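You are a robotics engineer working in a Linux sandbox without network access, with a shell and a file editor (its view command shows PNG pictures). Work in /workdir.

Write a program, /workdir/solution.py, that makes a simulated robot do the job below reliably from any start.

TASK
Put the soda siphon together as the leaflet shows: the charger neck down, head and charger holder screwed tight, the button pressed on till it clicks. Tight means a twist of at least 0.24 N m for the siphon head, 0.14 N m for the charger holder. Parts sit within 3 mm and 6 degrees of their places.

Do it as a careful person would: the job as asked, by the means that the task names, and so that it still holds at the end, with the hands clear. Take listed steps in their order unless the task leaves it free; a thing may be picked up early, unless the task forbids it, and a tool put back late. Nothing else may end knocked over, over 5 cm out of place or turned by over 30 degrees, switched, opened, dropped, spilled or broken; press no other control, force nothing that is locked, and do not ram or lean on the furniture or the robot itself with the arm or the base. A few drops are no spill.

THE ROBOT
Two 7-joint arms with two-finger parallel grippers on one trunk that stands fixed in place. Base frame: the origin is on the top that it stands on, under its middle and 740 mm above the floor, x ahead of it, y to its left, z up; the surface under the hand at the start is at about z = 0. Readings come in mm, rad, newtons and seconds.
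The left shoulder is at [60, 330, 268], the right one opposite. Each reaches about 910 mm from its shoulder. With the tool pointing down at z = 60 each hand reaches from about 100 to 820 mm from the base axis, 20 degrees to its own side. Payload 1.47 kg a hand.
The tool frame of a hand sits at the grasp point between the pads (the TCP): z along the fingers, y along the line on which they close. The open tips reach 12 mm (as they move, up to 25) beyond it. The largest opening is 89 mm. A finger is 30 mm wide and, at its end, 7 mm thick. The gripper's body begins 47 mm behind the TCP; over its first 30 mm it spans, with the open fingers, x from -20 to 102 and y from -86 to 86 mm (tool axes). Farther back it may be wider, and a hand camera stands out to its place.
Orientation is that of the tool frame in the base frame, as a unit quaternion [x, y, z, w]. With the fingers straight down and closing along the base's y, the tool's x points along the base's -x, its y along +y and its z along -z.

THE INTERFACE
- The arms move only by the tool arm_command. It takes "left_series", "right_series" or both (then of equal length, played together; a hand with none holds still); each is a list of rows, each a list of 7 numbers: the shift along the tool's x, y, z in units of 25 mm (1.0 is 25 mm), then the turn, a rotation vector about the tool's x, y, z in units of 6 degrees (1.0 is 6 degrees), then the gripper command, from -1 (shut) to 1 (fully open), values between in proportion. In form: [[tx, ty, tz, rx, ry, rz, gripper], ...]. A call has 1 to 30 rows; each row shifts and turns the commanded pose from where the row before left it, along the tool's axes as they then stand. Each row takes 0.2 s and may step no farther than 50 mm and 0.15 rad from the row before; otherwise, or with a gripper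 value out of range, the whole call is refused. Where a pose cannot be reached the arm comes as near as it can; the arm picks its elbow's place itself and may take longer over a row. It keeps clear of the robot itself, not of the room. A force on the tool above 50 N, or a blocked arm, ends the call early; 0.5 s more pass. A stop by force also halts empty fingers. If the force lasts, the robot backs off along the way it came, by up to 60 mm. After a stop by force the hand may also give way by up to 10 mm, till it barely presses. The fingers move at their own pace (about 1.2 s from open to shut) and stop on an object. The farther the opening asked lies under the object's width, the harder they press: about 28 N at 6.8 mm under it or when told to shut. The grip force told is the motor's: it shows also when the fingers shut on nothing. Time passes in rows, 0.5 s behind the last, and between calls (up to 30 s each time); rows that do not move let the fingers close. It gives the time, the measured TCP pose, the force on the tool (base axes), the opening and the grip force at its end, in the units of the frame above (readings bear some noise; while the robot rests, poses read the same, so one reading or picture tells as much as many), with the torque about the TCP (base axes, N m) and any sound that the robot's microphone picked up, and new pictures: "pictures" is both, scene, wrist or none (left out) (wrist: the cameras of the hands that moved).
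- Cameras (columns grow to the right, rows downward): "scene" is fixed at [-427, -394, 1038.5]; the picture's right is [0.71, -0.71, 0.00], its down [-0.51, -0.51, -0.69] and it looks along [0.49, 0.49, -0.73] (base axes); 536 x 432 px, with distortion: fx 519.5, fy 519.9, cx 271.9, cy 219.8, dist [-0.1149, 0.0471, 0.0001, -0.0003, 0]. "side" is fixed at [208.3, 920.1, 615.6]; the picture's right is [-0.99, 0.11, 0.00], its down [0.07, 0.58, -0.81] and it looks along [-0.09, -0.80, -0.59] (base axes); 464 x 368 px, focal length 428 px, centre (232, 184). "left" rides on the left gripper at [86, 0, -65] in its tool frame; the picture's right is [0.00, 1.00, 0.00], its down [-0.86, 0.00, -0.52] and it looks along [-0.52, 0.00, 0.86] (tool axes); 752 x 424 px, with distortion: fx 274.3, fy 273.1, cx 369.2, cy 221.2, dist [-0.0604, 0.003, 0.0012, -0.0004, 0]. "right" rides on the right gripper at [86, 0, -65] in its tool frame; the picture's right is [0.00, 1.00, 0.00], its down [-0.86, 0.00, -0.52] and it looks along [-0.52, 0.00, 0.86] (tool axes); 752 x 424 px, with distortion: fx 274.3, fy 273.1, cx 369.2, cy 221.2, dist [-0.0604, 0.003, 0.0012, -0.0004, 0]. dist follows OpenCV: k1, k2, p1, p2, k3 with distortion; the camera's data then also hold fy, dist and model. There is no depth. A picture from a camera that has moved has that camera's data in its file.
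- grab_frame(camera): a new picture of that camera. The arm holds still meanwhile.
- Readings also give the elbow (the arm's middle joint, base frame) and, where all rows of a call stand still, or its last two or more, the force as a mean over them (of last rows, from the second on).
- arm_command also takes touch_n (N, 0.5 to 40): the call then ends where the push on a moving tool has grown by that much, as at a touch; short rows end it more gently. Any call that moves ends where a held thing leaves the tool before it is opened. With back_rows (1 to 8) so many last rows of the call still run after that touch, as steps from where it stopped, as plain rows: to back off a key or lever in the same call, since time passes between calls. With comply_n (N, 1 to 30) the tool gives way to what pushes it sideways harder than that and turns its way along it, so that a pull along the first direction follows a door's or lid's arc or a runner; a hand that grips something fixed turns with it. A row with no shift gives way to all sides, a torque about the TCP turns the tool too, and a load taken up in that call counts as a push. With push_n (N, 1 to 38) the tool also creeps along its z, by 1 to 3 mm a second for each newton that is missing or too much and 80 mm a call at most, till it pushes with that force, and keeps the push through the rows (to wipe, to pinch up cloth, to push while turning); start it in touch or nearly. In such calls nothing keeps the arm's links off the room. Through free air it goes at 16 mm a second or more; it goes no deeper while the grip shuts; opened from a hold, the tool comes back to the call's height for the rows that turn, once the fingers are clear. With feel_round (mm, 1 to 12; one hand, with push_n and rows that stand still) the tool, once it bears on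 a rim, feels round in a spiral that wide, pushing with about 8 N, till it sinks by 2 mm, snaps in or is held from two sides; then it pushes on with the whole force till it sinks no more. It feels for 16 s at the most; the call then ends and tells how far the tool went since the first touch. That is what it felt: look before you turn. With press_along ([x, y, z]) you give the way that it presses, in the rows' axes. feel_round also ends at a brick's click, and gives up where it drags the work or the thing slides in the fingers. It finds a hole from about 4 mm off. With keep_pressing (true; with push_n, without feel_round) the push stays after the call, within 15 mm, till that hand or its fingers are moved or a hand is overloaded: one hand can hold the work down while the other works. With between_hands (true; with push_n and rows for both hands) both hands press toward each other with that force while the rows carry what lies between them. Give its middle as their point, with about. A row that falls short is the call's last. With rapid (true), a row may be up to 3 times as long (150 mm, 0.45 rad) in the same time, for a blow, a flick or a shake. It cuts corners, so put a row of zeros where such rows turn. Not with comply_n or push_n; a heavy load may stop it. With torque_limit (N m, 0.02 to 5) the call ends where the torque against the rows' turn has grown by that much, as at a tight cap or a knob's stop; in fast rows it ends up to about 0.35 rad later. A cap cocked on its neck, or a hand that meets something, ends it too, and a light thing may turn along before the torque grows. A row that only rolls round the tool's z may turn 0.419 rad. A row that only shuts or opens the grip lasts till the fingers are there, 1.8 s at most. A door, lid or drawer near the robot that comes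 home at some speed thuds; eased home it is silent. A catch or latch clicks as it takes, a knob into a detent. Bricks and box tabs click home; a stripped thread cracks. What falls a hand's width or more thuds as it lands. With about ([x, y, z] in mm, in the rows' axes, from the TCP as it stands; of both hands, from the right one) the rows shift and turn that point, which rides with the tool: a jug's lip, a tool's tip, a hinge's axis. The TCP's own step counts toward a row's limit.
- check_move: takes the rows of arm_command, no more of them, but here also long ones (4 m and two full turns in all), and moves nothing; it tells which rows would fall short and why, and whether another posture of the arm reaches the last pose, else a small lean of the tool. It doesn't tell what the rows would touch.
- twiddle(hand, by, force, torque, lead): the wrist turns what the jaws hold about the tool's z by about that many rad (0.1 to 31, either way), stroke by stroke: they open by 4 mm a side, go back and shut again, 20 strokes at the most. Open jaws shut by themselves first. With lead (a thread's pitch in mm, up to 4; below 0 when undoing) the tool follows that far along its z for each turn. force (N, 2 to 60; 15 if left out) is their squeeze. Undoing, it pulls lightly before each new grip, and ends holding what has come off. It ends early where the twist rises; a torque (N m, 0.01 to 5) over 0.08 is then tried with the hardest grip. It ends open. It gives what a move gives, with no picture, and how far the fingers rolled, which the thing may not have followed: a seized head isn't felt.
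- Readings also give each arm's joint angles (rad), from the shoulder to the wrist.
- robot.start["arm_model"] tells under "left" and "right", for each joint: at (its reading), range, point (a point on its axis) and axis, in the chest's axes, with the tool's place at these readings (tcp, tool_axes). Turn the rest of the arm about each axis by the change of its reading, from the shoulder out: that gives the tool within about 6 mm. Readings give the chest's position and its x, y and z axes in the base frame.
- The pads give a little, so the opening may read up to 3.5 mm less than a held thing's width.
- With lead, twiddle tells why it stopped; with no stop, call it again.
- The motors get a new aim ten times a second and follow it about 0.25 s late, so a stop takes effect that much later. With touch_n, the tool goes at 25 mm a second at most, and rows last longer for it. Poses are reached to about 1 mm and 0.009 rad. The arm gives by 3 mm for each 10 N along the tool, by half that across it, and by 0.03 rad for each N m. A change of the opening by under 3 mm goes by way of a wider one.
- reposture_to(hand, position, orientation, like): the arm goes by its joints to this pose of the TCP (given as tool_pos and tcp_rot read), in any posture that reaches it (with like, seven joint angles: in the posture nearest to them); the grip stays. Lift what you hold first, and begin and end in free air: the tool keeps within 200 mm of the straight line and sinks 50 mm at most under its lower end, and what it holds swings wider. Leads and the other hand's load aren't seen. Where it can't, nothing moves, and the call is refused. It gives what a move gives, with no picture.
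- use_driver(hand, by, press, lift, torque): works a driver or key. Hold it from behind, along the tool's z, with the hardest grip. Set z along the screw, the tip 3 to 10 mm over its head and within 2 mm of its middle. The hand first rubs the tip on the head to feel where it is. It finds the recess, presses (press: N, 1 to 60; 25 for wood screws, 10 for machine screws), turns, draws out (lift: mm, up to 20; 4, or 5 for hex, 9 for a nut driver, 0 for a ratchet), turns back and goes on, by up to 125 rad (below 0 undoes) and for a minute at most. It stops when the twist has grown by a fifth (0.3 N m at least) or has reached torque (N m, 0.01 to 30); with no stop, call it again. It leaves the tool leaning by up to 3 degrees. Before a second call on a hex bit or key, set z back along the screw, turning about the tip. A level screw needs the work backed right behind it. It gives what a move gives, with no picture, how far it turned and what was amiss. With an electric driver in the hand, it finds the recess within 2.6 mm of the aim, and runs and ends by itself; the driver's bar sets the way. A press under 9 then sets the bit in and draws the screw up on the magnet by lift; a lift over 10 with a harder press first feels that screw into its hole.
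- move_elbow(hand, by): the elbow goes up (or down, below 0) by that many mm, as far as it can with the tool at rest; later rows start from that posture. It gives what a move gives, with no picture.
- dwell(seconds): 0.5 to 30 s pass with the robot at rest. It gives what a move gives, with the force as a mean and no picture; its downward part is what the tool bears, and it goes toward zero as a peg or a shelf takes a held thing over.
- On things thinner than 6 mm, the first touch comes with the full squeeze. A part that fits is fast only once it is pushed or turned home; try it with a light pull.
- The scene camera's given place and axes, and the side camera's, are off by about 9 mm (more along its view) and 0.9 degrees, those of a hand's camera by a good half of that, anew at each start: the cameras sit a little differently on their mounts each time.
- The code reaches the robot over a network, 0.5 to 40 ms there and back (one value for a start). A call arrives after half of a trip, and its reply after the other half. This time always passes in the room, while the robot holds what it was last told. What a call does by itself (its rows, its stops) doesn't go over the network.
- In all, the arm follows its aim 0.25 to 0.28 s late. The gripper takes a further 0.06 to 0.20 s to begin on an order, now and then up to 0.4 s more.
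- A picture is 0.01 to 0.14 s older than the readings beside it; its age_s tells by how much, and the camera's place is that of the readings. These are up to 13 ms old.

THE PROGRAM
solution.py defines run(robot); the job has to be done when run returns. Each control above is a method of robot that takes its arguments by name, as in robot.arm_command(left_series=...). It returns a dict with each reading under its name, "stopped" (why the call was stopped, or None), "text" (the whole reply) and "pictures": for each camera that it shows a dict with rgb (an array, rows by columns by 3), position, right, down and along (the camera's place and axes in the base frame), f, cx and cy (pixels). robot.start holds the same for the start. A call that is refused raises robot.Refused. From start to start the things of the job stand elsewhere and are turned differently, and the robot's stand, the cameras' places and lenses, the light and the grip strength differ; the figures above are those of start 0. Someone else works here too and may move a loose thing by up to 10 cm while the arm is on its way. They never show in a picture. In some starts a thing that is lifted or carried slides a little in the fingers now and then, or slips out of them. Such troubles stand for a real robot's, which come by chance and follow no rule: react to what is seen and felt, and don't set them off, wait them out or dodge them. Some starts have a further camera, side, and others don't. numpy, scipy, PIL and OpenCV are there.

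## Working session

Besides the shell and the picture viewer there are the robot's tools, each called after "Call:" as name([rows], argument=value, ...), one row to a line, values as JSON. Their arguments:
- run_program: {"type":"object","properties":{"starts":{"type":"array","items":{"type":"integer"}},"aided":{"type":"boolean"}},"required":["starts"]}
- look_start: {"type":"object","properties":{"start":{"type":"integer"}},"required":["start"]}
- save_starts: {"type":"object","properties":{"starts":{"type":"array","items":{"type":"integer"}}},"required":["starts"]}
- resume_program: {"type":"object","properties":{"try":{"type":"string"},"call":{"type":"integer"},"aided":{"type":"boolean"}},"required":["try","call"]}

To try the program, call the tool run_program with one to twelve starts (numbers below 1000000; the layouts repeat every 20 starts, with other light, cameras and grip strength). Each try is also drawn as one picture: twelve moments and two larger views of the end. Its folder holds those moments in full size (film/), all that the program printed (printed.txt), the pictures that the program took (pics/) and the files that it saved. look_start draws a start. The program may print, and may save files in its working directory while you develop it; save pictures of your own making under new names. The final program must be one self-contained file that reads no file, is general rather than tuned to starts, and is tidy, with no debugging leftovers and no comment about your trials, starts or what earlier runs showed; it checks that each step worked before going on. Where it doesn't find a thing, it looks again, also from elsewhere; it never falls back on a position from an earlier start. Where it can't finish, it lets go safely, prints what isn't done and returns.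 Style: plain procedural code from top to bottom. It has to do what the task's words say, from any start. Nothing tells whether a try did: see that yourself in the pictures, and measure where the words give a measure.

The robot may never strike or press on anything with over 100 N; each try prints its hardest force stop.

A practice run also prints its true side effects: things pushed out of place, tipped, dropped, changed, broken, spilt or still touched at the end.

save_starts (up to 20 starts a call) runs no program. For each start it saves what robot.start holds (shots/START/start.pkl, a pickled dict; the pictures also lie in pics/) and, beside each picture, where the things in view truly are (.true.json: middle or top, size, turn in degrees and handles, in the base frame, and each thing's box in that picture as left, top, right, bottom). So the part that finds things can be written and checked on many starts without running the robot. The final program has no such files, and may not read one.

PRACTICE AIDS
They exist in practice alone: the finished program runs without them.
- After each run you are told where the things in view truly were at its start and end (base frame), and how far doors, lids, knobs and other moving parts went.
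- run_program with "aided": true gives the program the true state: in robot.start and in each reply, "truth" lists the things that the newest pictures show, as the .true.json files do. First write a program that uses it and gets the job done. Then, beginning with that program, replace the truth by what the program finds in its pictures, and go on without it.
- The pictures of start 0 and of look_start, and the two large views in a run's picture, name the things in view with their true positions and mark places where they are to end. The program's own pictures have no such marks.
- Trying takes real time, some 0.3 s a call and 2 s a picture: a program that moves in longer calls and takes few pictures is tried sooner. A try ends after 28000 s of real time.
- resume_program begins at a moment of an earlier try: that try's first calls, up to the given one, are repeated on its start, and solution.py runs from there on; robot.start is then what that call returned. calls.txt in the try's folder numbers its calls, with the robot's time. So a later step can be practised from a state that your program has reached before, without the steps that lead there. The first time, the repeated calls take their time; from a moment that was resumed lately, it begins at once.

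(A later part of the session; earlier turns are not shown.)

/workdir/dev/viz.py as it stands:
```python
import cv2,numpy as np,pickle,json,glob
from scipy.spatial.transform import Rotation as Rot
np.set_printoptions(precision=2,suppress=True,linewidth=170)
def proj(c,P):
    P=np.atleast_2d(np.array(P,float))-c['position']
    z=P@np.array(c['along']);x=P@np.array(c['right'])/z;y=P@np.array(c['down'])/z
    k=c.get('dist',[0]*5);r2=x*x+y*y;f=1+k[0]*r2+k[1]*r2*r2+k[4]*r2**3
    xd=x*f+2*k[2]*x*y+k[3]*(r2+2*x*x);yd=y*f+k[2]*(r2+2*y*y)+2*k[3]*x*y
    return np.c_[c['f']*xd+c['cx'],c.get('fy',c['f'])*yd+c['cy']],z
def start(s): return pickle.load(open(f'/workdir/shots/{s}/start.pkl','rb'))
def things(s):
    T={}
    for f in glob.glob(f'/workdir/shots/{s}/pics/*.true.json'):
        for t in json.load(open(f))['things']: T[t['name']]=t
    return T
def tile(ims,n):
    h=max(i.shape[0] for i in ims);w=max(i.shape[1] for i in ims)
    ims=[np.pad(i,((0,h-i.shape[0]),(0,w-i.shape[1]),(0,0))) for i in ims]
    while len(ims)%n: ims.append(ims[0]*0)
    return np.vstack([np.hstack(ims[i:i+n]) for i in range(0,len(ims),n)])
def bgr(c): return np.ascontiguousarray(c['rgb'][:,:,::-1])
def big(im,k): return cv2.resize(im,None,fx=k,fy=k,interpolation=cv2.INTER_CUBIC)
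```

```bash
cd /workdir && cat dev/p1_arm.py
```

```text
"""Assemble the soda siphon: level tube, riser tube, gasket, head, button, charger, charger holder.

Units are mm, rad and newtons, in the base frame unless a name says otherwise.
"""
import math

import cv2
import numpy as np
from scipy import ndimage
from scipy.optimize import least_squares
from scipy.spatial.transform import Rotation

HANDS = ('left', 'right')
UP = np.array([0.0, 0.0, 1.0])

state = {}   # the robot, its newest readings, what each hand holds, the hand cameras' mounts
world = {}   # name of a thing -> its pose, as last seen or set down


class Trouble(Exception):
    """A step did not work."""


# ---------------------------------------------------------------- small geometry

def unit(v):
    return v / np.linalg.norm(v, axis=-1, keepdims=True)


def turn_by(vector):
    return Rotation.from_rotvec(vector).as_matrix()


def turn_of(rot):
    return Rotation.from_matrix(rot).as_rotvec()


def heading(angle):
    return np.array([math.cos(angle), math.sin(angle), 0.0])


def tool_down(yaw, lean=0.0):
    """The tool pointing down, its camera looking toward yaw, its fingers leaning toward yaw."""
    return turn_by(UP * yaw) @ turn_by([0.0, -lean, 0.0]) @ np.diag([-1.0, 1.0, -1.0])


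def standing(x, y, z=0.0, yaw=0.0):
    """The pose of an upright thing: the middle of its foot, and its axes."""
    return np.array([x, y, z], float), turn_by(UP * yaw)


def compose(outer, inner):
    return outer[0] + outer[1] @ inner[0], outer[1] @ inner[1]


def invert(pose):
    return -pose[1].T @ pose[0], pose[1].T


def shifted(pose, by):
    return pose[0] + np.asarray(by, float), pose[1]


# ---------------------------------------------------------------- kinematics

JOINT_POINTS = np.array([[0, 0, 0], [0, 0, 0], [0, 0, 293], [52.5, 0, 293],
                         [-25, 0, 635.5], [-25, 0, 635.5], [-101, 0, 732.5]])
TCP_AT_ZERO = np.array([-101, 0, 882.3])
TOOL_AT_ZERO = np.diag([-1.0, -1.0, 1.0])
JOINT_LOW = np.array([-3.054, -2.024, -3.054, -0.052, -3.054, -1.658, -3.054])
JOINT_HIGH = np.array([3.054, 2.059, 3.054, 3.159, 3.054, 3.106, 3.054])
MIRROR = {'left': -1.0, 'right': 1.0}
WIDEST = 88.7


def shoulder(hand):
    return np.array([60.0, -330.0 * MIRROR[hand], 268.0])


def link_frames(hand, joints):
    """Turn and shift of each link from its place at zero angles, for many postures at once."""
    count = len(joints)
    rot, shift = np.tile(np.eye(3), (count, 1, 1)), np.tile(shoulder(hand), (count, 1))
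    rots, shifts = [], []
    for i in range(7):
        angle = joints[:, i] * (MIRROR[hand] if i % 2 == 0 else 1.0)
        a, b = (0, 1) if i % 2 == 0 else (2, 0)
        turn = np.tile(np.eye(3), (count, 1, 1))
        turn[:, a, a] = turn[:, b, b] = np.cos(angle)
        turn[:, b, a], turn[:, a, b] = np.sin(angle), -np.sin(angle)
        pivot = shift + rot @ JOINT_POINTS[i]
        rot = rot @ turn
        shift = pivot - rot @ JOINT_POINTS[i]
        rots.append(rot)
        shifts.append(shift)
    return np.stack(rots, 1), np.stack(shifts, 1)


def tool_poses(hand, joints):
    rots, shifts = link_frames(hand, joints)
    return shifts[:, 6] + rots[:, 6] @ TCP_AT_ZERO, rots[:, 6] @ TOOL_AT_ZERO


def solve_joints(hand, places, rots, seeds, rounds=22):
    """Postures near the seeds that reach the poses, and which of them do."""
    joints = np.array(seeds, float)
    for _ in range(rounds):
        link_rots, shifts = link_frames(hand, joints)
        tcp = shifts[:, 6] + link_rots[:, 6] @ TCP_AT_ZERO
        left_over = rots @ (link_rots[:, 6] @ TOOL_AT_ZERO).transpose(0, 2, 1)
        miss = np.hstack([(places - tcp) / 300, turn_of(left_over)])
        axes = np.stack([link_rots[:, i, :, 1] if i % 2 else link_rots[:, i, :, 2] * MIRROR[hand]
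                         for i in range(7)], 1)
        pivots = shifts + np.einsum('nijk,ik->nij', link_rots, JOINT_POINTS)
        slope = np.concatenate([np.cross(axes, tcp[:, None] - pivots) / 300, axes], 2)
        normal = slope.transpose(0, 2, 1) @ slope + 1e-3 * np.eye(6)
        step = (slope @ np.linalg.solve(normal, miss[..., None]))[..., 0]
        step /= np.maximum(1, np.abs(step).max(1, keepdims=True) / 0.4)
        joints = np.clip(joints + step, JOINT_LOW + 0.04, JOINT_HIGH - 0.04)
    return joints, np.linalg.norm(miss, axis=1) < 3e-3


def seed_joints(hand, places, rots, swing):
    """Elbow-up postures that face the poses, the elbow swung aside by an angle."""
    wrists = places - 220 * rots[:, :, 2] - shoulder(hand)
    joints = np.tile([0.0, -0.3, 0.0, 2.1, 0.0, 1.3, 0.0], (len(places), 1))
    joints[:, 0] = MIRROR[hand] * np.arctan2(wrists[:, 1], wrists[:, 0]) + swing
    joints[:, 2] = -swing
    rest = tool_poses(hand, joints)[1].transpose(0, 2, 1) @ rots
    joints[:, 6] = MIRROR[hand] * np.arctan2(rest[:, 1, 0] - rest[:, 0, 1], rest[:, 0, 0] + rest[:, 1, 1])
    return np.clip(joints, JOINT_LOW + 0.04, JOINT_HIGH - 0.04)


# ---------------------------------------------------------------- the robot's and the things' bulk

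# link, x, y, z, radius: the right arm at zero angles; the left one is its mirror image
ARM_BALLS = np.array([
    [0, 0, 0, -60, 50], [0, 0, 0, 0, 54], [0, 0, 40, 0, 52],
    [1, 0, 85, 0, 52], [1, 0, 85, 60, 52], [1, 0, 70, 115, 50], [1, 0, 15, 130, 50],
    [2, 0, 0, 190, 50], [2, 25, 0, 245, 50], [2, 52, 0, 293, 52],
    [3, 52, -50, 293, 50], [3, 52, -95, 293, 48], [3, 10, -100, 350, 45], [3, -25, -90, 405, 48],
    [3, -25, -20, 415, 50], [3, -25, 0, 465, 48],
    [4, -25, 0, 510, 46], [4, -25, -50, 555, 36], [4, -25, -80, 600, 38], [4, -25, -65, 636, 44],
    [5, -25, -5, 636, 48], [5, -65, 0, 630, 48], [5, -101, 0, 615, 46], [5, -98, 0, 670, 46]])

# foot, axis, height, radius: the mast between the arms, and the arms' bases
FIXED_CYLINDERS = [
    ([0, 0, 0], UP, 85, 50), ([-85, 0, 82], UP, 38, 38), ([-25, 0, 82], UP, 32, 40), ([42, 0, 82], UP, 32, 44),
    ([0, 0, 105], unit(np.array([-160.0, 0, 595])), 620, 24), ([-160, 0, 700], UP, 200, 26),
    ([-110, 0, 800], UP, 180, 95)]
for side in (330, -330):
    FIXED_CYLINDERS += [([60, side, 0], UP, 215, 49), ([60, side, 0], UP, 14, 66), ([-8, side, 0], UP, 65, 30)]

# foot, height, radius of the upright cylinders that enclose each part
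BULK = {
    'bottle': [((0, 0, 0), 122, 30), ((0, 0, 122), 18, 19)],
    'level tube': [((0, 0, 0), 41, 16)],
    'riser tube': [((0, 0, 0), 120, 6), ((0, 0, 120), 16, 13)],
    'gasket': [((0, 0, 0), 8, 15.5)],
    'head': [((0, 0, 0), 48, 25.5), ((0, 0, 48), 22, 13.5), ((42, 0, 24), 22, 12), ((42, 0, 46), 9, 5), ((61, 0, 26), 13, 8), ((74, 0, 13), 22, 9)],
    'button': [((0, 0, 0), 15, 9.5)],
    'charger': [((0, 0, 0), 64, 9)],
    'holder': [((0, 0, 0), 72, 18)],
    'rack': [((0, 0, 0), 75, 10)],
}
RACK_SIZE = (220.0, 70.0, 40.0)
LEAFLET_SIZE = (420.0, 193.0, 265.0)


def tip_reach(width):
    """How far the finger tips reach beyond the TCP at an opening; they swing on an arc."""
    return math.sqrt(55.0 ** 2 - (35.5 - (WIDEST - width) / 2) ** 2) - 30.0


def hand_balls(width):
    """x, y, z, radius in the tool frame, from the wrist to the finger tips."""
    half, tip = width / 2, tip_reach(width)
    balls = [[0, 0, -175, 43], [0, 0, -140, 43], [0, 46, -165, 14], [0, -46, -165, 14], [-40, 0, -100, 29],
             [96, 0, -80, 25], [62, 0, -108, 12], [0, 0, -70, 24]]
    for s in (-1, 1):
        balls += [[0, s * 18, -108, 35], [0, s * 29, -70, 25], [0, s * (43 + 0.37 * width), -40 - 0.31 * width, 13],
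                  [0, s * (32 + 0.42 * width), -31 - 0.25 * width, 14], [0, s * (half + 12), tip - 46, 15]]
        balls += [[x, s * (half + 6.5), tip - back, 6.5] for x in (-8.5, 0, 8.5) for back in (32, 23, 14)]
        balls += [[x, s * (half + 3.5), tip - 3.5, 3.5] for x in (-11.5, -4, 4, 11.5)]
    return np.array(balls, float)


def load_balls(name, grip):
    """Balls round a held part; grip is its pose in the tool frame."""
    balls = []
    for foot, height, radius in BULK[name]:
        inset = min(height / 2, 0.7 * radius)
        for z in np.linspace(inset, height - inset, 1 + int(height / max(radius, 8))):
            balls.append([*(grip[0] + grip[1] @ (np.array(foot) + UP * z)), radius])
    return np.array(balls)


def robot_balls(hand, joints, in_tool):
    rots, shifts = link_frames(hand, joints)
    links = ARM_BALLS[:, 0].astype(int)
    arm = np.einsum('nkij,kj->nki', rots[:, links], ARM_BALLS[:, 1:4] * [1, MIRROR[hand], 1]) + shifts[:, links]
    on_last_link = in_tool[:, :3] @ TOOL_AT_ZERO.T + TCP_AT_ZERO
    tool = on_last_link @ rots[:, 6].transpose(0, 2, 1) + shifts[:, 6, None]
    return np.concatenate([arm, tool], 1), np.concatenate([ARM_BALLS[:, 4], in_tool[:, 3]])


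def cylinder_distance(points, foot, axis, height, radius):
    offset = points - np.asarray(foot, float)
    along = offset @ axis
    out = np.sqrt(np.maximum(np.einsum('...i,...i', offset, offset) - along ** 2, 0)) - radius
    over = np.abs(along - height / 2) - height / 2
    return np.hypot(np.maximum(out, 0), np.maximum(over, 0)) + np.minimum(np.maximum(out, over), 0)


def box_distance(local, size):
    out = np.abs(local - UP * size[2] / 2) - np.array(size) / 2
    return np.linalg.norm(np.maximum(out, 0), axis=-1) + np.minimum(out.max(-1), 0)


def thing_distance(points, name, pose):
    local = (points - pose[0]) @ pose[1]
    if name == 'leaflet':
        _, depth, height = LEAFLET_SIZE
        before_face = (local[..., 2] * depth - (local[..., 1] + depth / 2) * height) / math.hypot(depth, height)
        return np.maximum(box_distance(local, LEAFLET_SIZE), before_face) - 8
    distance = np.min([cylinder_distance(local, foot, UP, height, radius) for foot, height, radius in BULK[name]], 0)
    return np.minimum(distance, box_distance(local, RACK_SIZE) - 2) if name == 'rack' else distance


def room_distance(points, skip=()):
    """Distance of points from the things on the table and from the robot's fixed parts."""
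    distance = np.min([cylinder_distance(points, *cylinder) for cylinder in FIXED_CYLINDERS], 0)
    for name, pose in world.items():
        if name not in skip:
            distance = np.minimum(distance, thing_distance(points, name, pose))
    return distance


def ball_gaps(centres, radii, other_centres, other_radii):
    squares = (np.einsum('nki,nki->nk', centres, centres)[:, :, None] - 2 * centres @ other_centres.transpose(0, 2, 1)
               + np.einsum('nki,nki->nk', other_centres, other_centres)[:, None])
    return (np.sqrt(np.maximum(squares, 0)) - radii[:, None] - other_radii).min((1, 2))


def clearance(hand, joints, width, load=None, skip=(), table=True):
    """The least gap that each posture leaves to the room, the other arm and the arm itself.

    Without table, the fingers and the load may come down to the table top."""
    if len(joints) > 400:
        return np.concatenate([clearance(hand, joints[i:i + 400], width, load, skip, table)
                               for i in range(0, len(joints), 400)])
    in_tool = hand_balls(width) if load is None else np.vstack([hand_balls(width), load_balls(*load)])
    centres, radii = robot_balls(hand, joints, in_tool)
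    wrist, flange = 16, len(ARM_BALLS)
    gap = (room_distance(centres[:, 7:], skip) - radii[7:]).min(1)
    heights = centres[:, :, 2] - radii
    gap = np.minimum(gap, heights[:, :None if table else flange + 8].min(1))
    gap = np.minimum(gap, ball_gaps(centres[:, wrist:], radii[wrist:], centres[:, :7], radii[:7]) - 4)
    gap = np.minimum(gap, ball_gaps(centres[:, flange + 4:], radii[flange + 4:], centres[:, 7:17], radii[7:17]))
    other = other_hand(hand)
    others, other_radii = robot_balls(other, joints_of(other)[None], hand_balls(WIDEST)[:13])
    return np.minimum(gap, ball_gaps(centres, radii, others, other_radii) - 6)


# ---------------------------------------------------------------- readings and plain moves

def other_hand(hand):
    return 'right' if hand == 'left' else 'left'


def joints_of(hand):
    return np.array(state['now'][hand + '_joint angles'], float)


def tool_of(hand):
    now = state['now']
    return np.array(now[hand + '_tool_pos'], float), Rotation.from_quat(now[hand + '_tcp_rot']).as_matrix()


def opening_of(hand):
    return state['now'][hand + '_opening']


def grip_value(width):
    return float(np.clip(2 * width / WIDEST - 1, -1, 1))


def rows_to(hand, goal, stride, twist=0.12):
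    """Rows that lead the tool straight from where it stands to a pose."""
    place, rot = tool_of(hand)
    way, turn = goal[0] - place, turn_of(rot.T @ goal[1])
    count = max(1, math.ceil(np.linalg.norm(way) / stride), math.ceil(np.linalg.norm(turn) / twist))
    rows = []
    for _ in range(count):
        step = np.concatenate([rot.T @ way / count / 25, np.degrees(turn) / count / 6])
        rows.append([*map(float, step), grip_value(state['width'][hand])])
        rot = rot @ turn_by(turn / count)
    return rows


def play(hand, rows, **options):
    """Run rows; returns why they were stopped, or None."""
    for first in range(0, len(rows), 30):
        state['now'] = state['robot'].arm_command(**{hand + '_series': rows[first:first + 30]}, **options)
        log_call(hand, options)  #DEV
        if state['now']['stopped']:
            return state['now']['stopped']
    return None


def slide(hand, goal, stride=20.0, **options):
    return play(hand, rows_to(hand, goal, stride), **options)


def still_rows(hand, count):
    return [[0.0] * 6 + [grip_value(state['width'][hand])] for _ in range(count)]


def set_fingers(hand, width):
    state['width'][hand] = width
    play(hand, still_rows(hand, 1))


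def in_reach(hand, goal):
    reply = state['robot'].check_move(**{hand + '_series': rows_to(hand, goal, 20.0)[:30]})
    return 'fall short' not in reply['text']


# ---------------------------------------------------------------- planned moves

def joint_line(start, end, step=0.05):
    return np.linspace(start, end, 2 + int(np.abs(end - start).max() / step))


def raised(hand, joints):
    """A posture high over the table that faces the same way."""
    wrist = link_frames(hand, joints[None])
    wrist = wrist[1][0, 4] + wrist[0][0, 4] @ JOINT_POINTS[4] - shoulder(hand)
    return np.array([MIRROR[hand] * math.atan2(wrist[1], wrist[0]), -0.45, 0.0, 1.95, 0.0, 1.65, joints[6]])


def route_gap(hand, route, width, load):
    """How well a route keeps clear; near its ends it need be no clearer than they are."""
    line = np.vstack([joint_line(a, b) for a, b in zip(route, route[1:])])
    gaps = clearance(hand, line, width, load)
    places = tool_poses(hand, line)[0]
    needed = np.minimum(*[gaps[end] - 1.5 + 0.15 * np.linalg.norm(places - places[end], axis=1) for end in (0, -1)])
    return (gaps - np.minimum(needed, 22)).min()


def find_route(hand, goal, width, load):
    """Postures to pass on the way to a goal posture, or None."""
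    start = joints_of(hand)
    over_start, over_goal = raised(hand, start), raised(hand, goal)
    over_middle = (over_start + over_goal) / 2
    options = [[], [over_middle], [over_start], [over_goal], [over_start, over_goal]]
    spread = np.array([0.3, 0.3, 0.4, 0.3, 0.2, 0.25, 0.5])
    for _ in range(60):
        shares = state['dice'].uniform(0.2, 1.0, 2)
        out, back = start + shares[0] * (over_start - start), goal + shares[1] * (over_goal - goal)
        passes = np.array([out, over_middle, back]) + state['dice'].normal(size=(3, 7)) * spread * [[0.4], [1], [0.4]]
        options.append(list(np.clip(passes, JOINT_LOW + 0.1, JOINT_HIGH - 0.1)))
    for passes in options:
        if route_gap(hand, [start, *passes, goal], width, load) >= 0:
            return [*passes, goal]
    return None


def travel(hand, goal):
    """Go by the joints to a posture; returns whether the arm got there."""
    route = find_route(hand, goal, opening_of(hand), state['load'][hand])
    if route is None:
        log('no route', hand, goal)  #DEV
        return False
    last = joints_of(hand)
    for corner in route:
        legs = 1 + int(max(np.abs(corner - last)[:6].max() / 1.0, abs(corner[6] - last[6]) / 2.6))
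        for joints in np.linspace(last, corner, legs + 1)[1:]:
            places, rots = tool_poses(hand, joints[None])
            try:
                state['now'] = state['robot'].reposture_to(
                    hand=hand, position=places[0].tolist(),
                    orientation=Rotation.from_matrix(rots[0]).as_quat().tolist(), like=joints.tolist())
            except state['robot'].Refused as refusal:
                log('refused', hand, places[0], joints, refusal)  #DEV
                return False
            log_call(hand, 'reposture', joints)  #DEV
            if state['now']['stopped']:
                return False
        last = corner
    return True


def park(hand):
    """Put an arm up and out to its own side, away from the middle of the table."""
    goal = np.array([-1.1, -0.45, 0.0, 1.95, 0.0, 1.65, float(np.clip(joints_of(hand)[6], -2.0, 2.0))])
    return np.abs(joints_of(hand) - goal).max() < 0.25 or travel(hand, goal)


def rate_approaches(hand, stages, width, load=None, skip=(), swings=(0.0, -0.9, 0.9)):
    """Rate straight approaches. stages[i] lists the tool poses of approach i, from its start to its end.

    Returns (rating, i, postures at the stages), best first, for those that are in reach and clear."""
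    places = np.array([[pose[0] for pose in poses] for poses in stages] * len(swings))
    rots = np.array([[pose[1] for pose in poses] for poses in stages] * len(swings))
    index = np.tile(np.arange(len(stages)), len(swings))
    joints = seed_joints(hand, places[:, -1], rots[:, -1], np.repeat(swings, len(stages)))
    postures = np.zeros((len(index), places.shape[1], 7))
    gap = np.full(len(index), 30.0)
    alive = np.flatnonzero(np.linalg.norm(places[:, -1] - shoulder(hand), axis=1) < 950)
    postures[:, -1] = joints
    for k in reversed(range(places.shape[1])):
        if not len(alive):
            return []
        last_stage = k == places.shape[1] - 1
        seeds = postures[alive, k if last_stage else k + 1]
        postures[alive, k], reached = solve_joints(hand, places[alive, k], rots[alive, k], seeds, 22 if last_stage else 6)
        alive = alive[reached]
        if len(alive):
            gaps = clearance(hand, postures[alive, k], width, load, skip if k else (), table=False)
            gap[alive] = np.minimum(gap[alive], gaps)
            alive = alive[gap[alive] > 2]
    margin = np.minimum(postures - JOINT_LOW, JOINT_HIGH - postures).min((1, 2))
    stretched = np.maximum(0.7 - postures[:, :, 3].min(1), 0)
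    rating = (np.minimum(gap, 22) + 40 * np.minimum(margin, 0.35) - 30 * stretched
              - 2.5 * np.abs(postures[:, -1, 2]) - 2.5 * np.abs(postures[:, -1, 4]))
    return [(rating[i], index[i], postures[i]) for i in alive[np.argsort(-rating[alive])]]
```

```bash
cd /workdir && cat dev/p2_camera.py dev/p3_table.py dev/devlog.py dev/off.py dev/loadrun.py
```

```text
# ---------------------------------------------------------------- cameras

def make_view(name, picture):
    """A picture with its camera's data. The true place of a camera is its told one times its mount."""
    told = (np.array(picture['position'], float),
            Rotation.from_matrix(np.array([picture['right'], picture['down'], picture['along']]).T).as_matrix())
    lens = np.array([[picture['f'], 0, picture['cx']], [0, picture.get('fy', picture['f']), picture['cy']], [0, 0, 1]])
    view = {'name': name, 'rgb': np.asarray(picture['rgb'], np.uint8), 'told': told, 'lens': lens,
            'dist': np.array(picture.get('dist', np.zeros(5)), float),
            'joints': {hand: joints_of(hand) for hand in HANDS}, 'openings': {hand: opening_of(hand) for hand in HANDS}}
    if name in HANDS:
        view['tool'] = tool_of(name)
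    return view


def take_view(name):
    view = make_view(name, state['robot'].grab_frame(camera=name)['pictures'][name])
    keep_view(view)  #DEV
    return view


def camera_of(view):
    mount = state['mount'].get(view['name'])
    return view['told'] if mount is None else compose(view['told'], mount)


def project(view, points):
    """Pixels of points, and which of them lie in the picture."""
    place, rot = camera_of(view)
    local = (points - place) @ rot
    depth = np.maximum(local[..., 2], 1e-3)
    x, y = np.clip(local[..., 0] / depth, -3, 3), np.clip(local[..., 1] / depth, -3, 3)
    k1, k2, p1, p2, k3 = view['dist']
    r2 = x * x + y * y
    swell = 1 + r2 * (k1 + r2 * (k2 + r2 * k3))
    lens = view['lens']
    u = lens[0, 0] * (x * swell + 2 * p1 * x * y + p2 * (r2 + 2 * x * x)) + lens[0, 2]
    v = lens[1, 1] * (y * swell + p1 * (r2 + 2 * y * y) + 2 * p2 * x * y) + lens[1, 2]
    rows, columns = view['rgb'].shape[:2]
    inside = (local[..., 2] > 5) & (r2 < 3.5) & (u > 1) & (u < columns - 2) & (v > 1) & (v < rows - 2)
    return np.stack([u, v], -1), inside


def lens_rays(view, pixels):
    """Directions of pixels in the camera's own axes."""
    flat = cv2.undistortPointsIter(np.array(pixels, float).reshape(-1, 1, 2), view['lens'], view['dist'], None, None,
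                                   (cv2.TERM_CRITERIA_COUNT, 20, 0)).reshape(-1, 2)
    return unit(np.column_stack([flat, np.ones(len(flat))]))


def on_level(view, pixels, height):
    """Where the pixels' rays meet a level plane."""
    place, rot = camera_of(view)
    rays = lens_rays(view, pixels) @ rot.T
    return place + rays * ((height - place[2]) / np.minimum(rays[:, 2], -1e-3))[:, None]


def sample(image, pixels):
    """Values of an image between its pixels."""
    flat = pixels.reshape(-1, 2).astype(np.float32)
    grid = np.pad(flat, ((0, -len(flat) % 1024), (0, 0))).reshape(-1, 1024, 2)
    values = cv2.remap(image, grid, None, cv2.INTER_LINEAR, borderMode=cv2.BORDER_REPLICATE)
    return values.reshape(-1, *image.shape[2:])[:len(flat)].reshape(*pixels.shape[:-1], *image.shape[2:])


# ---------------------------------------------------------------- finding how the hand cameras really sit

def features_of(view):
    if 'features' not in view:
        grey = cv2.cvtColor(view['rgb'], cv2.COLOR_RGB2GRAY)
        finder = cv2.SIFT_create(1500, contrastThreshold=0.02, enable_precise_upscale=True)
        spots, marks = finder.detectAndCompute(grey, (~robot_mask(view)).astype(np.uint8))
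        if len(spots) < 2:
            view['features'] = np.zeros((0, 3)), None
        else:
            view['features'] = lens_rays(view, [spot.pt for spot in spots]), np.sqrt(marks / marks.sum(1, keepdims=True))
    return view['features']


def matched_rays(views):
    """Pairs of rays to the same spot: for each, the indices of both views and both rays."""
    pairs = []
    for i, first in enumerate(views):
        for j, second in enumerate(views[:i]):
            (rays_a, marks_a), (rays_b, marks_b) = features_of(first), features_of(second)
            if marks_a is None or marks_b is None or np.linalg.norm(first['told'][0] - second['told'][0]) < 40:
                continue
            unlike = np.sqrt(np.maximum(2 - 2 * marks_a @ marks_b.T, 0))
            best, ranked = unlike.argmin(1), np.partition(unlike, 1, axis=1)
            good = (ranked[:, 0] < 0.8 * ranked[:, 1]) & (unlike.argmin(0)[best] == np.arange(len(best)))
            pairs += [[i, j, *rays_a[k], *rays_b[best[k]]] for k in np.flatnonzero(good)]
    return np.array(pairs).reshape(-1, 8)


def meet_rays(views, pairs):
    """Where paired rays come nearest, by how many pixels they miss, and whether they cross well."""
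    cameras = [camera_of(view) for view in views]
    places, rots = np.array([c[0] for c in cameras]), np.array([c[1] for c in cameras])
    i, j = pairs[:, 0].astype(int), pairs[:, 1].astype(int)
    a, b = np.einsum('nij,nj->ni', rots[i], pairs[:, 2:5]), np.einsum('nij,nj->ni', rots[j], pairs[:, 5:8])
    base, normal = places[j] - places[i], np.cross(a, b)
    sine = np.linalg.norm(normal, axis=1) + 1e-9
    far_a = (np.cross(base, b) * normal).sum(1) / sine ** 2
    far_b = (np.cross(base, a) * normal).sum(1) / sine ** 2
    miss = 274 * (base * normal).sum(1) / sine / np.hypot(far_a, far_b)
    sound = (np.minimum(far_a, far_b) > 60) & (np.maximum(far_a, far_b) < 2000) & (sine > 0.06)
    return (places[i] + a * far_a[:, None] + places[j] + b * far_b[:, None]) / 2, miss, sound


def calibrate(views):
    """Fit both hand cameras' mounts so that rays to the same spots meet. Returns those spots."""
    pairs = matched_rays(views)
    doubt = np.tile([6.0] * 3 + [0.012] * 3, 2)

    def misses(values, chosen):
        for hand, six in zip(HANDS, (values * doubt).reshape(2, 6)):
            state['mount'][hand] = six[:3], turn_by(six[3:])
        return np.concatenate([meet_rays(views, chosen)[1], 0.3 * values])

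    values = np.zeros(12)
    for gate, scale in ((20, 4.0), (6, 1.0), (2, 0.4), (1.2, 0.3)):
        misses(values, pairs)
        _, miss, sound = meet_rays(views, pairs)
        chosen = pairs[sound & (np.abs(miss) < gate)]
        fit = least_squares(misses, values, args=(chosen,), loss='cauchy', f_scale=scale)
        values = fit.x
    misses(values, chosen)
    spread = 0.35 * np.sqrt(np.diag(np.linalg.inv(fit.jac.T @ fit.jac))) * doubt
    state['mount doubt'] = dict(zip(HANDS, spread.reshape(2, 6)[:, :3].max(1)))
    log('calibration', len(pairs), len(chosen), 'median miss', np.median(np.abs(fit.fun)), values * doubt * np.tile([1] * 3 + [57.3] * 3, 2), spread * np.tile([1] * 3 + [57.3] * 3, 2))  #DEV
    return meet_rays(views, chosen)[0]


def robot_mask(view):
    """Where the robot itself may hide the table in a picture."""
    if 'robot mask' not in view:
        place, rot = camera_of(view)
        balls = [[*(np.array(foot) + axis * z), radius * 1.08] for foot, axis, height, radius in FIXED_CYLINDERS if height > 60
                 for z in np.linspace(min(0.7 * radius, height / 2), height - 0.4 * radius, 2 + int(2 * height / radius))]
        for hand in HANDS:
            in_tool = hand_balls(view['openings'][hand])
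            if hand == view['name']:
                in_tool = in_tool[in_tool[:, 2] > -65] + [0, 0, 0, 2.0 if hand in state['mount'] else 6.0]
                balls += [[*(view['tool'][0] + view['tool'][1] @ ball[:3]), ball[3]] for ball in in_tool]
                in_tool = in_tool[:0]
            centres, radii = robot_balls(hand, view['joints'][hand][None], in_tool)
            balls += np.column_stack([centres[0], radii])[:16 if hand == view['name'] else None].tolist()
        balls = np.array(balls)
        rows, columns = view['rgb'].shape[:2]
        grid = np.mgrid[1:rows:3, 1:columns:3][::-1].transpose(1, 2, 0)
        offsets = balls[:, :3] - place
        along = (lens_rays(view, grid.reshape(-1, 2)) @ rot.T).astype(np.float32) @ offsets.T.astype(np.float32)
        hit = (along > np.sqrt(np.maximum((offsets ** 2).sum(1) - balls[:, 3] ** 2, 1))).any(1)
        view['robot mask'] = cv2.resize(hit.reshape(grid.shape[:2]).astype(np.uint8), (columns, rows)) > 0
    return view['robot mask']


# ---------------------------------------------------------------- the table and the wall behind it

TABLE_SIZE = (850.0, 1300.0)


def log_colours(view):
    if 'logs' not in view:
        view['logs'] = np.log(view['rgb'].astype(np.float32) + 12)
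    return view['logs']


def table_votes(view, cells):
    """For spots on the table's level: 1 where a picture shows table, -1 where not, 0 where it can't tell."""
    pixels, seen = project(view, cells)
    seen &= sample(robot_mask(view).astype(np.uint8), pixels) == 0
    logs = sample(cv2.GaussianBlur(log_colours(view), (0, 0), 1.2), pixels)
    seen &= (logs.mean(-1) > 4.1) & (logs[..., 1] < math.log(12 + 251))
    red, yellow = logs[..., 0] - logs[..., 1], logs[..., 1] - logs[..., 2]
    near = seen & (np.linalg.norm(cells, axis=-1) < 560) & (cells[..., 0] > 0)
    if near.sum() < 30:
        return np.zeros(seen.shape)
    plain = near & (yellow > np.percentile(yellow[near], 45)) & (yellow < np.percentile(yellow[near], 90))
    like = (np.abs(yellow - np.median(yellow[plain]) - 0.03) < 0.1) & (np.abs(red - np.median(red[plain])) < 0.045)
    return np.where(like, 1.0, -1.0) * seen


def find_table(views):
    """Fit the table's rectangle to the pictures; the wall runs along its far edge."""
    step, half = 10.0, 135
    line = step * np.arange(-half, half + 1)
    cells = np.stack([*np.meshgrid(line, line, indexing='ij'), np.zeros((len(line),) * 2)], -1)
    votes = np.array([table_votes(view, cells) for view in views])
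    evidence = (votes > 0).sum(0) / np.maximum((votes != 0).sum(0), 1)
    evidence = np.where((votes != 0).any(0), np.minimum(2 * evidence, 1.3) - 0.3, 0).astype(np.float32)
    state['evidence'] = evidence  #DEV
    depth, length = TABLE_SIZE
    best = -np.inf
    for yaw in np.radians(np.arange(-65, 65.1, 1.0)):
        axes = turn_by(UP * yaw)
        turned = sample(evidence, ((cells @ axes.T)[..., 1::-1] / step + half))
        sums = cv2.boxFilter(turned, -1, (int(length / step) + 1, int(depth / step)), normalize=False)
        for hand in HANDS:
            foot = shoulder(hand) @ axes
            sums[np.abs(line - foot[0]) > depth / 2] = -np.inf
            sums[:, np.abs(line - foot[1]) > length / 2] = -np.inf
        i, j = np.unravel_index(sums.argmax(), sums.shape)
        if sums[i, j] > best:
            best, state['table'] = sums[i, j], (axes @ cells[i, j], axes)


import pickle, time
np.set_printoptions(precision=2, suppress=True, linewidth=200)
def log(*a):
    print('[%.0f]' % state['now']['time_s'], *a)
def log_call(hand, what, like=None):
    now = state['now']
    state['calls'] = state.get('calls', 0) + 1
    extra = [l for l in now['text'].split('\n') if not l.startswith(('time_s', 'left_', 'right_', 'chest', 'left joints', 'right joints', 'stops so far', 'hardest press', 'stopped', 'The force'))]
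    if now['stopped'] or extra or state.get('verbose'):
        log('  call', hand, what, np.array(now[hand + '_tool_pos']), 'F', np.array(now[hand + '_ft_force']), 'T', np.array(now[hand + '_wrist_torque']), 'w', now[hand + '_opening'], now[hand + '_gripper_force'], (now['stopped'] or '')[:110], extra or '')
    if like is not None and np.abs(like - joints_of(hand)).max() > 0.3:
        log('  POSTURE differs', like, joints_of(hand))
LONG = {'bottle': 'siphon bottle', 'level tube': 'level tube', 'riser tube': 'riser tube', 'gasket': 'gasket ring', 'head': 'siphon head', 'button': 'push button', 'charger': 'gas charger', 'holder': 'charger holder', 'rack': 'tube holder', 'leaflet': 'soda siphon leaflet'}
def true_world(truth):
    out = {}
    for t in truth or []:
        for short, long in LONG.items():
            if t['name'] == long:
                yaw = math.radians(t['yaw']); c = np.array(t['centre'], float)
                if short == 'head': c = c - 27.5 * heading(yaw)
                out[short] = standing(c[0], c[1], t['foot_top_z'][0], yaw)
    return out
def dump(cam, name):
    r = state['robot'].grab_frame(camera=cam)
    d = {k: v for k, v in state['now'].items() if k not in ('pictures', 'text', 'truth')}
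    d['pic'] = r['pictures'][cam]; d['cam'] = cam; d['truth'] = r.get('truth')
    pickle.dump(d, open(name + '.pkl', 'wb'))
    return d
def show(d, *names):
    for t in d.get('truth') or []:
        if any(n in t['name'] for n in names): log('   truth', t['name'], t['centre'], t['yaw'], t['tilt'], t['foot_top_z'])
def begin0(robot):
    state.update(robot=robot, now=robot.start, width={h: WIDEST for h in HANDS}, load={h: None for h in HANDS}, dice=np.random.default_rng(0), mount={})
def keep_view(view):
    state['nview'] = state.get('nview', 0) + 1
    if state.get('save', True):
        pickle.dump({k: v for k, v in view.items()} | {'n': state['nview'], 't': state['now']['time_s'], 'mounts': dict(state['mount']), 'world': dict(world), 'load': dict(state['load']), 'tag': state.get('tag')}, open('view%03d.pkl' % state['nview'], 'wb'))
import sys,glob,os,pickle,json
sys.path.insert(0,'/workdir/dev')
import viz
from viz import tile,big
_src=''.join(open(f).read() for f in sorted(glob.glob('/workdir/dev/p[0-9]*.py')))+open('/workdir/dev/devlog.py').read()
open('/tmp/all_src.py','w').write(_src)
exec(compile(_src,'/tmp/all_src.py','exec'))
def fresh(st):
    class R: start=st
    state.clear();world.clear();begin0(R)
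def old_view(f):
    d=pickle.load(open(f,'rb'));state['now']=d;v=make_view(d['cam'],d['pic']);v['file']=os.path.basename(f);return v
def bgr(v): return np.ascontiguousarray(v['rgb'][:,:,::-1])
def load004(s):
    fresh(viz.start(s))
    fs=sorted(glob.glob(f'/workdir/runs/004_start{s}/sv_*.pkl'))+sorted(glob.glob(f'/workdir/runs/004_start{s}/cu_*.pkl'))
    views=[]
    for f in fs:
        v=old_view(f); v['truth']=true_world(state['now']['truth']); views.append(v)
    c=f'/tmp/mount{s}.pkl'
    if os.path.exists(c): state['mount'],state['points']=pickle.load(open(c,'rb'))
    else:
        state['points']=calibrate(views); pickle.dump((state['mount'],state['points']),open(c,'wb'))
    return views
def rectify(v,origin,ex,ez,xr,zr,k=8,grid=5):
    xs=np.arange(xr[0]*k,xr[1]*k)/k; zs=np.arange(zr[1]*k,zr[0]*k,-1)/k
    P=origin+xs[None,:,None]*ex+zs[:,None,None]*ez
    px,_=project(v,P)
    im=cv2.remap(bgr(v),px.astype(np.float32),None,cv2.INTER_CUBIC)
    if grid:
        for x in range(int(np.ceil(xr[0]/grid))*grid,xr[1],grid):
            for z in range(int(np.ceil(zr[0]/grid))*grid,zr[1],grid):
                cv2.circle(im,(int((x-xr[0])*k),int((zr[1]-z)*k)),1 if (x%10 or z%10) else 2,(255,0,255),-1)
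        for z in range(int(np.ceil(zr[0]/10))*10,zr[1],10): cv2.putText(im,str(z),(2,int((zr[1]-z)*k)+4),0,.45,(255,255,0),1)
        for x in range(int(np.ceil(xr[0]/10))*10,xr[1],10): cv2.putText(im,str(x),(int((x-xr[0])*k)-6,12),0,.45,(255,255,0),1)
    return im
```

```bash
cd /workdir && cat dev/viz.py dev/x_collect.py dev/x_common.py dev/x_exp3.py dev/x_run.py; ls runs shots/0 shots/0/pics; cat shots/0/pics/000_scene.true.json | head -c 3000
```

```text
import cv2,numpy as np,pickle,json,glob
from scipy.spatial.transform import Rotation as Rot
np.set_printoptions(precision=2,suppress=True,linewidth=170)
def proj(c,P):
    P=np.atleast_2d(np.array(P,float))-c['position']
    z=P@np.array(c['along']);x=P@np.array(c['right'])/z;y=P@np.array(c['down'])/z
    k=c.get('dist',[0]*5);r2=x*x+y*y;f=1+k[0]*r2+k[1]*r2*r2+k[4]*r2**3
    xd=x*f+2*k[2]*x*y+k[3]*(r2+2*x*x);yd=y*f+k[2]*(r2+2*y*y)+2*k[3]*x*y
    return np.c_[c['f']*xd+c['cx'],c.get('fy',c['f'])*yd+c['cy']],z
def start(s): return pickle.load(open(f'/workdir/shots/{s}/start.pkl','rb'))
def things(s):
    T={}
    for f in glob.glob(f'/workdir/shots/{s}/pics/*.true.json'):
        for t in json.load(open(f))['things']: T[t['name']]=t
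    return T
def tile(ims,n):
    h=max(i.shape[0] for i in ims);w=max(i.shape[1] for i in ims)
    ims=[np.pad(i,((0,h-i.shape[0]),(0,w-i.shape[1]),(0,0))) for i in ims]
    while len(ims)%n: ims.append(ims[0]*0)
    return np.vstack([np.hstack(ims[i:i+n]) for i in range(0,len(ims),n)])
def bgr(c): return np.ascontiguousarray(c['rgb'][:,:,::-1])
def big(im,k): return cv2.resize(im,None,fx=k,fy=k,interpolation=cv2.INTER_CUBIC)

SURVEY = [(0.8, 300, 2.7, -0.1), (0.1, 300, 2.9, 0.25), (-0.8, 330, 2.9, -0.3), (-1.5, 330, 0.0, 0.0), (-0.4, 360, 0.0, -0.3), (0.6, 360, 0.3, -0.45), (1.3, 270, 0.3, 0.0), (1.3, 240, -1.9, -0.1)]
def survey_joints(hand, bearing, reach, roll, lean):
    s = MIRROR[hand]
    place = shoulder(hand) * [1, 1, 0] + reach * heading(s * bearing) + UP * 400
    rot = tool_down(s * (bearing + math.pi - roll), lean)
    seed = np.array([[bearing, -0.45, 0, 1.95, 0, 1.65, roll]])
    j, ok = solve_joints(hand, place[None], rot[None], seed)
    return j[0], ok[0]
def look_poses(target, dist, leans):
    out = []
    for lean in leans:
        for yaw in np.arange(12) * math.pi / 6:
            rot = tool_down(yaw, lean)
            out.append([(target - dist * rot @ np.array([-0.517, 0, 0.856]) - rot @ np.array([86, 0, -65.]), rot)])
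    return out
def run(robot):
    begin0(robot)
    world.update(true_world(robot.start['truth']))
    pickle.dump(robot.start, open('start.pkl', 'wb'))
    for h in HANDS:
        p, r = tool_of(h); slide(h, (np.array([p[0], p[1], 400]), r), 40)
    for h in HANDS: log('park', park(h))
    for h in HANDS:
        for i, v in enumerate(SURVEY):
            j, ok = survey_joints(h, *v)
            log(h, v, j, ok, clearance(h, j[None], WIDEST))
            if travel(h, j):
                d = dump(h, f'sv_{h}_{i}'); world.update(true_world(d['truth']))
        park(h)
    H = {'bottle': 120, 'level tube': 25, 'riser tube': 120, 'gasket': 4, 'head': 40, 'button': 8, 'charger': 32, 'holder': 40}
    for n, z in H.items():
        for k, (dist, leans) in enumerate([(150, [0]), (140, [0.45]), (150, [0.75]), (140, [-0.4])]):
            poses = look_poses(world[n][0] + UP * z, dist, leans)
            c = sorted([(r - 20 * np.random.rand(), h, j) for h in HANDS for r, i, j in rate_approaches(h, poses, WIDEST) if r > 15 and clearance(h, j, WIDEST)[0] > 10], key=lambda t: -t[0])
            for r, h, j in c[:4]:
                park(other_hand(h))
                if travel(h, j[0]):
                    d = dump(h, f'cu_{n.split()[0]}_{k}'); world.update(true_world(d['truth'])); break
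            else: log('no view', n, k)
    for h in HANDS: park(h)

def upd(cam='scene', show_names=()):
    r = state['robot'].grab_frame(camera=cam)
    w = true_world(r.get('truth'))
    world.update({k: v for k, v in w.items() if not any(l and l[0] == k for l in state['load'].values())})
    show(r, *show_names)
    return r
def settle(h, goal, n=2):
    for _ in range(n):
        play(h, rows_to(h, goal, 20.0) + still_rows(h, 1))
def best_way(hands, stages, width, load=None, skip=()):
    c = sorted([(r, h, i, j) for h in hands for r, i, j in rate_approaches(h, stages, width, load, skip)], key=lambda t: -t[0])
    for r, h, i, j in c[:6]:
        park(other_hand(h))
        if travel(h, j[0]):
            log('way', h, round(r, 1), j[0])
            return h, i
        if state['now']['stopped']: break
    raise Trouble('no way')
GR = {'bottle': (122, 36, 60), 'level tube': (32, 32, 52), 'riser tube': (124, 12, 40), 'gasket': (1, 31, 50), 'head': (50, 26, 46), 'button': (3, 19, 40), 'charger': (35, 18, 40), 'holder': (38, 36, 58)}
def pick1(name, hands=HANDS, yaws=None, lift=90, leans=(0,)):
    tip, w, pre = GR[name]
    foot, rot = world[name]
    if yaws is None: yaws = np.arange(12) * math.pi / 6
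    stages = [[(foot + UP * (tip + up + 12 * abs(math.sin(l))) - tip_reach(w) * tool_down(y, l)[:, 2], tool_down(y, l)) for up in (lift, 40, 0)] for y in yaws for l in leans]
    h, i = best_way(hands, stages, pre, skip=(name,))
    set_fingers(h, pre)
    settle(h, stages[i][1]); settle(h, stages[i][2])
    set_fingers(h, 0)
    log('gripped', name, opening_of(h), state['now'][h + '_gripper_force'])
    grip = compose(invert(tool_of(h)), world[name])
    slide(h, stages[i][0])
    log('lifted', opening_of(h), tool_of(h)[0] - stages[i][2][0])
    if opening_of(h) < 3:
        set_fingers(h, pre); slide(h, stages[i][0]); upd(h, [name]); upd('scene', [name]); return None
    state['load'][h] = (name, grip); del world[name]
    return h
def carry(h, spot, above, yaws=None, skip=()):
    name, grip = state['load'][h]
    if yaws is None: yaws = np.arange(12) * math.pi / 6
    stages = [[compose(standing(spot[0], spot[1], spot[2] + up, y), invert(grip)) for up in (above + 30, above, 0)] for y in yaws]
    h, i = best_way([h], stages, opening_of(h), state['load'][h], skip)
    settle(h, stages[i][1])
    return stages[i][2]
def foot_of(h):
    return compose(tool_of(h), state['load'][h][1])[0]
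def lower(h, goal, touch=3, stride=3):
    r = slide(h, goal, stride, touch_n=touch)
    log('lowered to foot', foot_of(h), 'F', np.array(state['now'][h + '_ft_force']), r)
def release(h, width, up=60):
    name, grip = state['load'][h]
    world[name] = compose(tool_of(h), grip)
    set_fingers(h, width); state['load'][h] = None
    slide(h, shifted(tool_of(h), UP * up))
def pick(name, **k):
    for _ in range(3):
        h = pick1(name, **k)
        if h: return h
def roll_rows(h, angle, step=0.15):
    n = max(1, math.ceil(abs(angle) / step))
    return [[0, 0, 0, 0, 0, math.degrees(angle / n) / 6, grip_value(state['width'][h])] for _ in range(n)]
def brief(h, tag='', pic=False):
    now = state['now']
    t = {x['name']: x for x in state['robot'].grab_frame(camera=h).get('truth') or []} if pic else {}
    s = ' '.join('%s %s %.0f t%s z%s' % (k[-6:], t[k]['centre'][:2], t[k]['yaw'], t[k]['tilt'], t[k]['foot_top_z'][0]) for k in state.get('watch', ('siphon bottle', 'siphon head')) if k in t)
    extra = [l for l in now['text'].split('\n') if not l.startswith(('time_s', 'left_', 'right_', 'chest', 'left joints', 'right joints', 'stops so far', 'hardest press', 'The force'))]
    log(tag, np.array(now[h + '_tool_pos']), 'q7 %.2f' % joints_of(h)[6], 'F', np.array(now[h + '_ft_force']), 'Tz', now[h + '_wrist_torque'][2], s, extra)
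def cmd(h, rows, **o):
    state['now'] = state['robot'].arm_command(**{h + '_series': rows}, **o)
    return state['now']['stopped']
def side_hold(h, site, skip):
    opts = [(y, math.pi / 2 - 0.4, 92) for y in np.arange(24) * math.pi / 12]
    stages = [[(site + UP * (z + up) - (8 + b) * heading(y), tool_down(y, l)) for b, up in ((90, 40), (45, 0), (0, 0))] for y, l, z in opts]
    for r, i, j in rate_approaches(h, stages, WIDEST, skip=skip):
        if travel(h, j[0]): break
    else: raise Trouble('no side')
    set_fingers(h, WIDEST)
    settle(h, stages[i][1], 1); settle(h, stages[i][2]); set_fingers(h, 0)
    log('side hold', opts[i], opening_of(h), np.array(state['now'][h + '_ft_force']))
    return opts[i][0] + math.pi
def head_yaw(h):
    rot = compose(tool_of(h), state['load'][h][1])[1]
    return math.atan2(rot[1, 0], rot[0, 0])
def run(robot):
    begin0(robot); known16(); del world['head']
    SK = ('bottle', 'riser tube', 'gasket', 'level tube', 'head')
    state['width'].update(left=0, right=44); h = 'right'
    upd(h, ['head', 'bottle']); site = world['bottle'][0] * [1, 1, 0]
    if abs(world['head'][0][2] - 128) > 2: return
    yaw = math.atan2(world['head'][1][1, 0], world['head'][1][0, 0])
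    def grip_body(yaw, z, q7):
        st = [[(site + UP * (z + up), tool_down(yaw + a)) for up in (50, 0)] for a in ((0, math.pi) if yaw else np.arange(12) * .5236)]
        r, i, j = min(rate_approaches(h, st, 70, skip=SK + ('holder', 'charger'), swings=(0,)), key=lambda c: abs(c[2][0][6] - q7))
        set_fingers(h, 70); travel(h, j[0]); settle(h, st[i][0], 1); settle(h, st[i][1]); set_fingers(h, 0)
    p, r = tool_of('left'); set_fingers('left', WIDEST); slide('left', (p - 90 * unit(r[:, 2] * [1, 1, 0]), r)); slide('left', shifted(tool_of('left'), 40 * UP))
    grip_body(yaw, 128 + 24 + tip_reach(51), 2); brief(h, 'body grip'); log(opening_of(h))
    slide(h, shifted(tool_of(h), 2.5 * UP)); cmd(h, roll_rows(h, -2.4, 0.4)); cmd(h, still_rows(h, 3), push_n=6); side_hold('left', site, SK); brief(h, 'back', True); upd('scene')
    for i in range(8):
        r = cmd(h, roll_rows(h, 0.05, 0.025) + still_rows(h, 3), push_n=4); brief(h, 'fine')
        if abs(state['now'][h + '_wrist_torque'][2]) > 0.45: break
    brief(h, 'end', True)
    set_fingers(h, 70); slide(h, shifted(tool_of(h), 60 * UP))
    p, r = tool_of('left'); set_fingers('left', WIDEST); slide('left', (p - 60 * unit(r[:, 2] * [1, 1, 0]), r)); slide('left', shifted(tool_of('left'), 60 * UP)); park('left')
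    upd(h, ['head', 'bottle']); site = world['bottle'][0] * [1, 1, 0]
    yaw = math.atan2(world['head'][1][1, 0], world['head'][1][0, 0])
    # button
    h = pick('button', hands=['right'], leans=(0, 0.2, -0.2)); state['watch'] = ('siphon bottle', 'push button')
    name, grip = state['load'][h]; ty = math.atan2(grip[1][1, 0], -grip[1][0, 0])
    g = carry(h, site + 42 * heading(yaw) + UP * (128 + 47), 25, skip=SK); brief(h, 'over stem', True)
    lower(h, shifted(g, -3 * UP), 2, 2); brief(h, 'touch', True)
    for i in range(12):
        slide(h, shifted(tool_of(h), 0 * UP)) if 0 else cmd(h, [[*(tool_of(h)[1].T @ (-UP * 1.2) / 25), 0, 0, 0, -1]] + still_rows(h, 2)); brief(h, 'press')
        if 'click' in state['now']['text'] or state['now'][h + '_ft_force'][2] > 30: break
    brief(h, 'pressed', True)
    release(h, 40, 50); brief(h, 'off', True)
    # charger
    h = pick('charger', leans=(0, 0.2, -0.2)); state['watch'] = ('siphon bottle', 'gas charger')
    g = carry(h, site + UP * (128 + 45), 40, skip=SK + ('button',)); brief(h, 'over socket', True)
    lower(h, shifted(g, -8 * UP), 2, 3); brief(h, 'touch', True)
    release(h, 40, 50); brief(h, 'off', True)
    # holder
    h = pick('holder', hands=['right'], leans=(0, 0.2, -0.2, 0.4, -0.4)); state['watch'] = ('siphon bottle', 'charger holder')
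    SK += ('button', 'charger')
    g = carry(h, site + UP * (128 + 50), 75, skip=SK); brief(h, 'over charger', True)
    lower(h, shifted(g, -3 * UP), 3, 4); brief(h, 'touch', True); z0 = foot_of(h)[2]
    release(h, 58, 50); brief(h, 'off', True)
    del world['holder']; hw = world['head']
    side_hold('left', site, ('bottle', 'riser tube', 'gasket', 'level tube', 'charger'))
    grip_body(0, z0 + 42 + tip_reach(36), -2.5); brief(h, 'regrip', True)
    for i in range(3):
        state['now'] = robot.twiddle(hand=h, by=9, force=20, torque=0.22, lead=3); brief(h, 'twiddle', True)
        if i and abs(tool_of(h)[0][2] - z) < 0.7: break
        z = tool_of(h)[0][2]
    set_fingers(h, 0)
    for i in range(5):
        r = cmd(h, roll_rows(h, 0.05, 0.025) + still_rows(h, 3), push_n=4); brief(h, 'fine')
        if abs(state['now'][h + '_wrist_torque'][2]) > 0.25: break
    set_fingers(h, 70); slide(h, shifted(tool_of(h), 60 * UP)); upd(h, ['']); upd('scene')
runs:
002_start18
003_start1
004_start6
004_start7
005_start7
006_start0
007_start16
008_start16
009_start16
010_start16
011_start16
012_start16
013_start16
014_start16
015_start16
016_start16
017_start16

shots/0:
pics
start.pkl

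shots/0/pics:
000_left.json
000_left.png
000_left.true.json
000_right.json
000_right.png
000_right.true.json
000_scene.json
000_scene.png
000_scene.true.json
000_side.json
000_side.png
000_side.true.json
{"time_s": 0.0, "things": [{"name": "siphon bottle", "centre": [349.0, 228.0, 70.0], "size": [60.0, 60.0, 140.0], "yaw": -102.0, "tilt": 0, "foot_top_z": [0.0, 140.0], "box": [307, 171, 332, 220]}, {"name": "level tube", "centre": [99.0, 508.0, 21.0], "size": [32.0, 32.0, 41.0], "yaw": 43.0, "tilt": 0, "foot_top_z": [0.0, 41.0], "box": [176, 190, 187, 207]}, {"name": "riser tube", "centre": [205.0, 430.0, 74.0], "size": [26.0, 26.0, 136.0], "yaw": -88.0, "tilt": 0, "foot_top_z": [6.0, 142.0]}, {"name": "gasket ring", "centre": [154.0, -135.0, 4.0], "size": [31.0, 31.0, 8.0], "yaw": 97.0, "tilt": 0, "foot_top_z": [0.0, 8.0], "box": [369, 331, 384, 346]}, {"name": "gas charger", "centre": [225.0, 93.0, 32.0], "size": [18.0, 18.0, 64.0], "yaw": 134.0, "tilt": 0, "foot_top_z": [0.0, 64.0], "box": [321, 248, 329, 266]}, {"name": "siphon head", "centre": [124.0, 40.0, 35.0], "size": [106.0, 51.0, 70.0], "yaw": -14.0, "tilt": 0, "foot_top_z": [0.0, 70.0], "box": [291, 284, 331, 300]}, {"name": "push button", "centre": [242.0, 266.0, 8.0], "size": [19.0, 19.0, 15.0], "yaw": -56.0, "tilt": 0, "foot_top_z": [0.0, 15.0], "box": [277, 219, 284, 227]}, {"name": "charger holder", "centre": [221.0, -6.0, 36.0], "size": [36.0, 36.0, 72.0], "yaw": -15.0, "tilt": 0, "foot_top_z": [0.0, 72.0], "box": [345, 266, 363, 295]}, {"name": "soda siphon leaflet", "centre": [513.0, 91.0, 133.0], "size": [420.0, 193.0, 265.0], "yaw": -94.0, "tilt": 0, "foot_top_z": [0.0, 265.0], "box": [323, 88, 497, 272]}, {"name": "tube holder", "centre": [205.0, 430.0, 38.0], "size": [220.0, 70.0, 75.0], "yaw": -88.0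, "tilt": 0, "foot_top_z": [0.0, 75.0], "box": [243, 188, 267, 221]}]}
```

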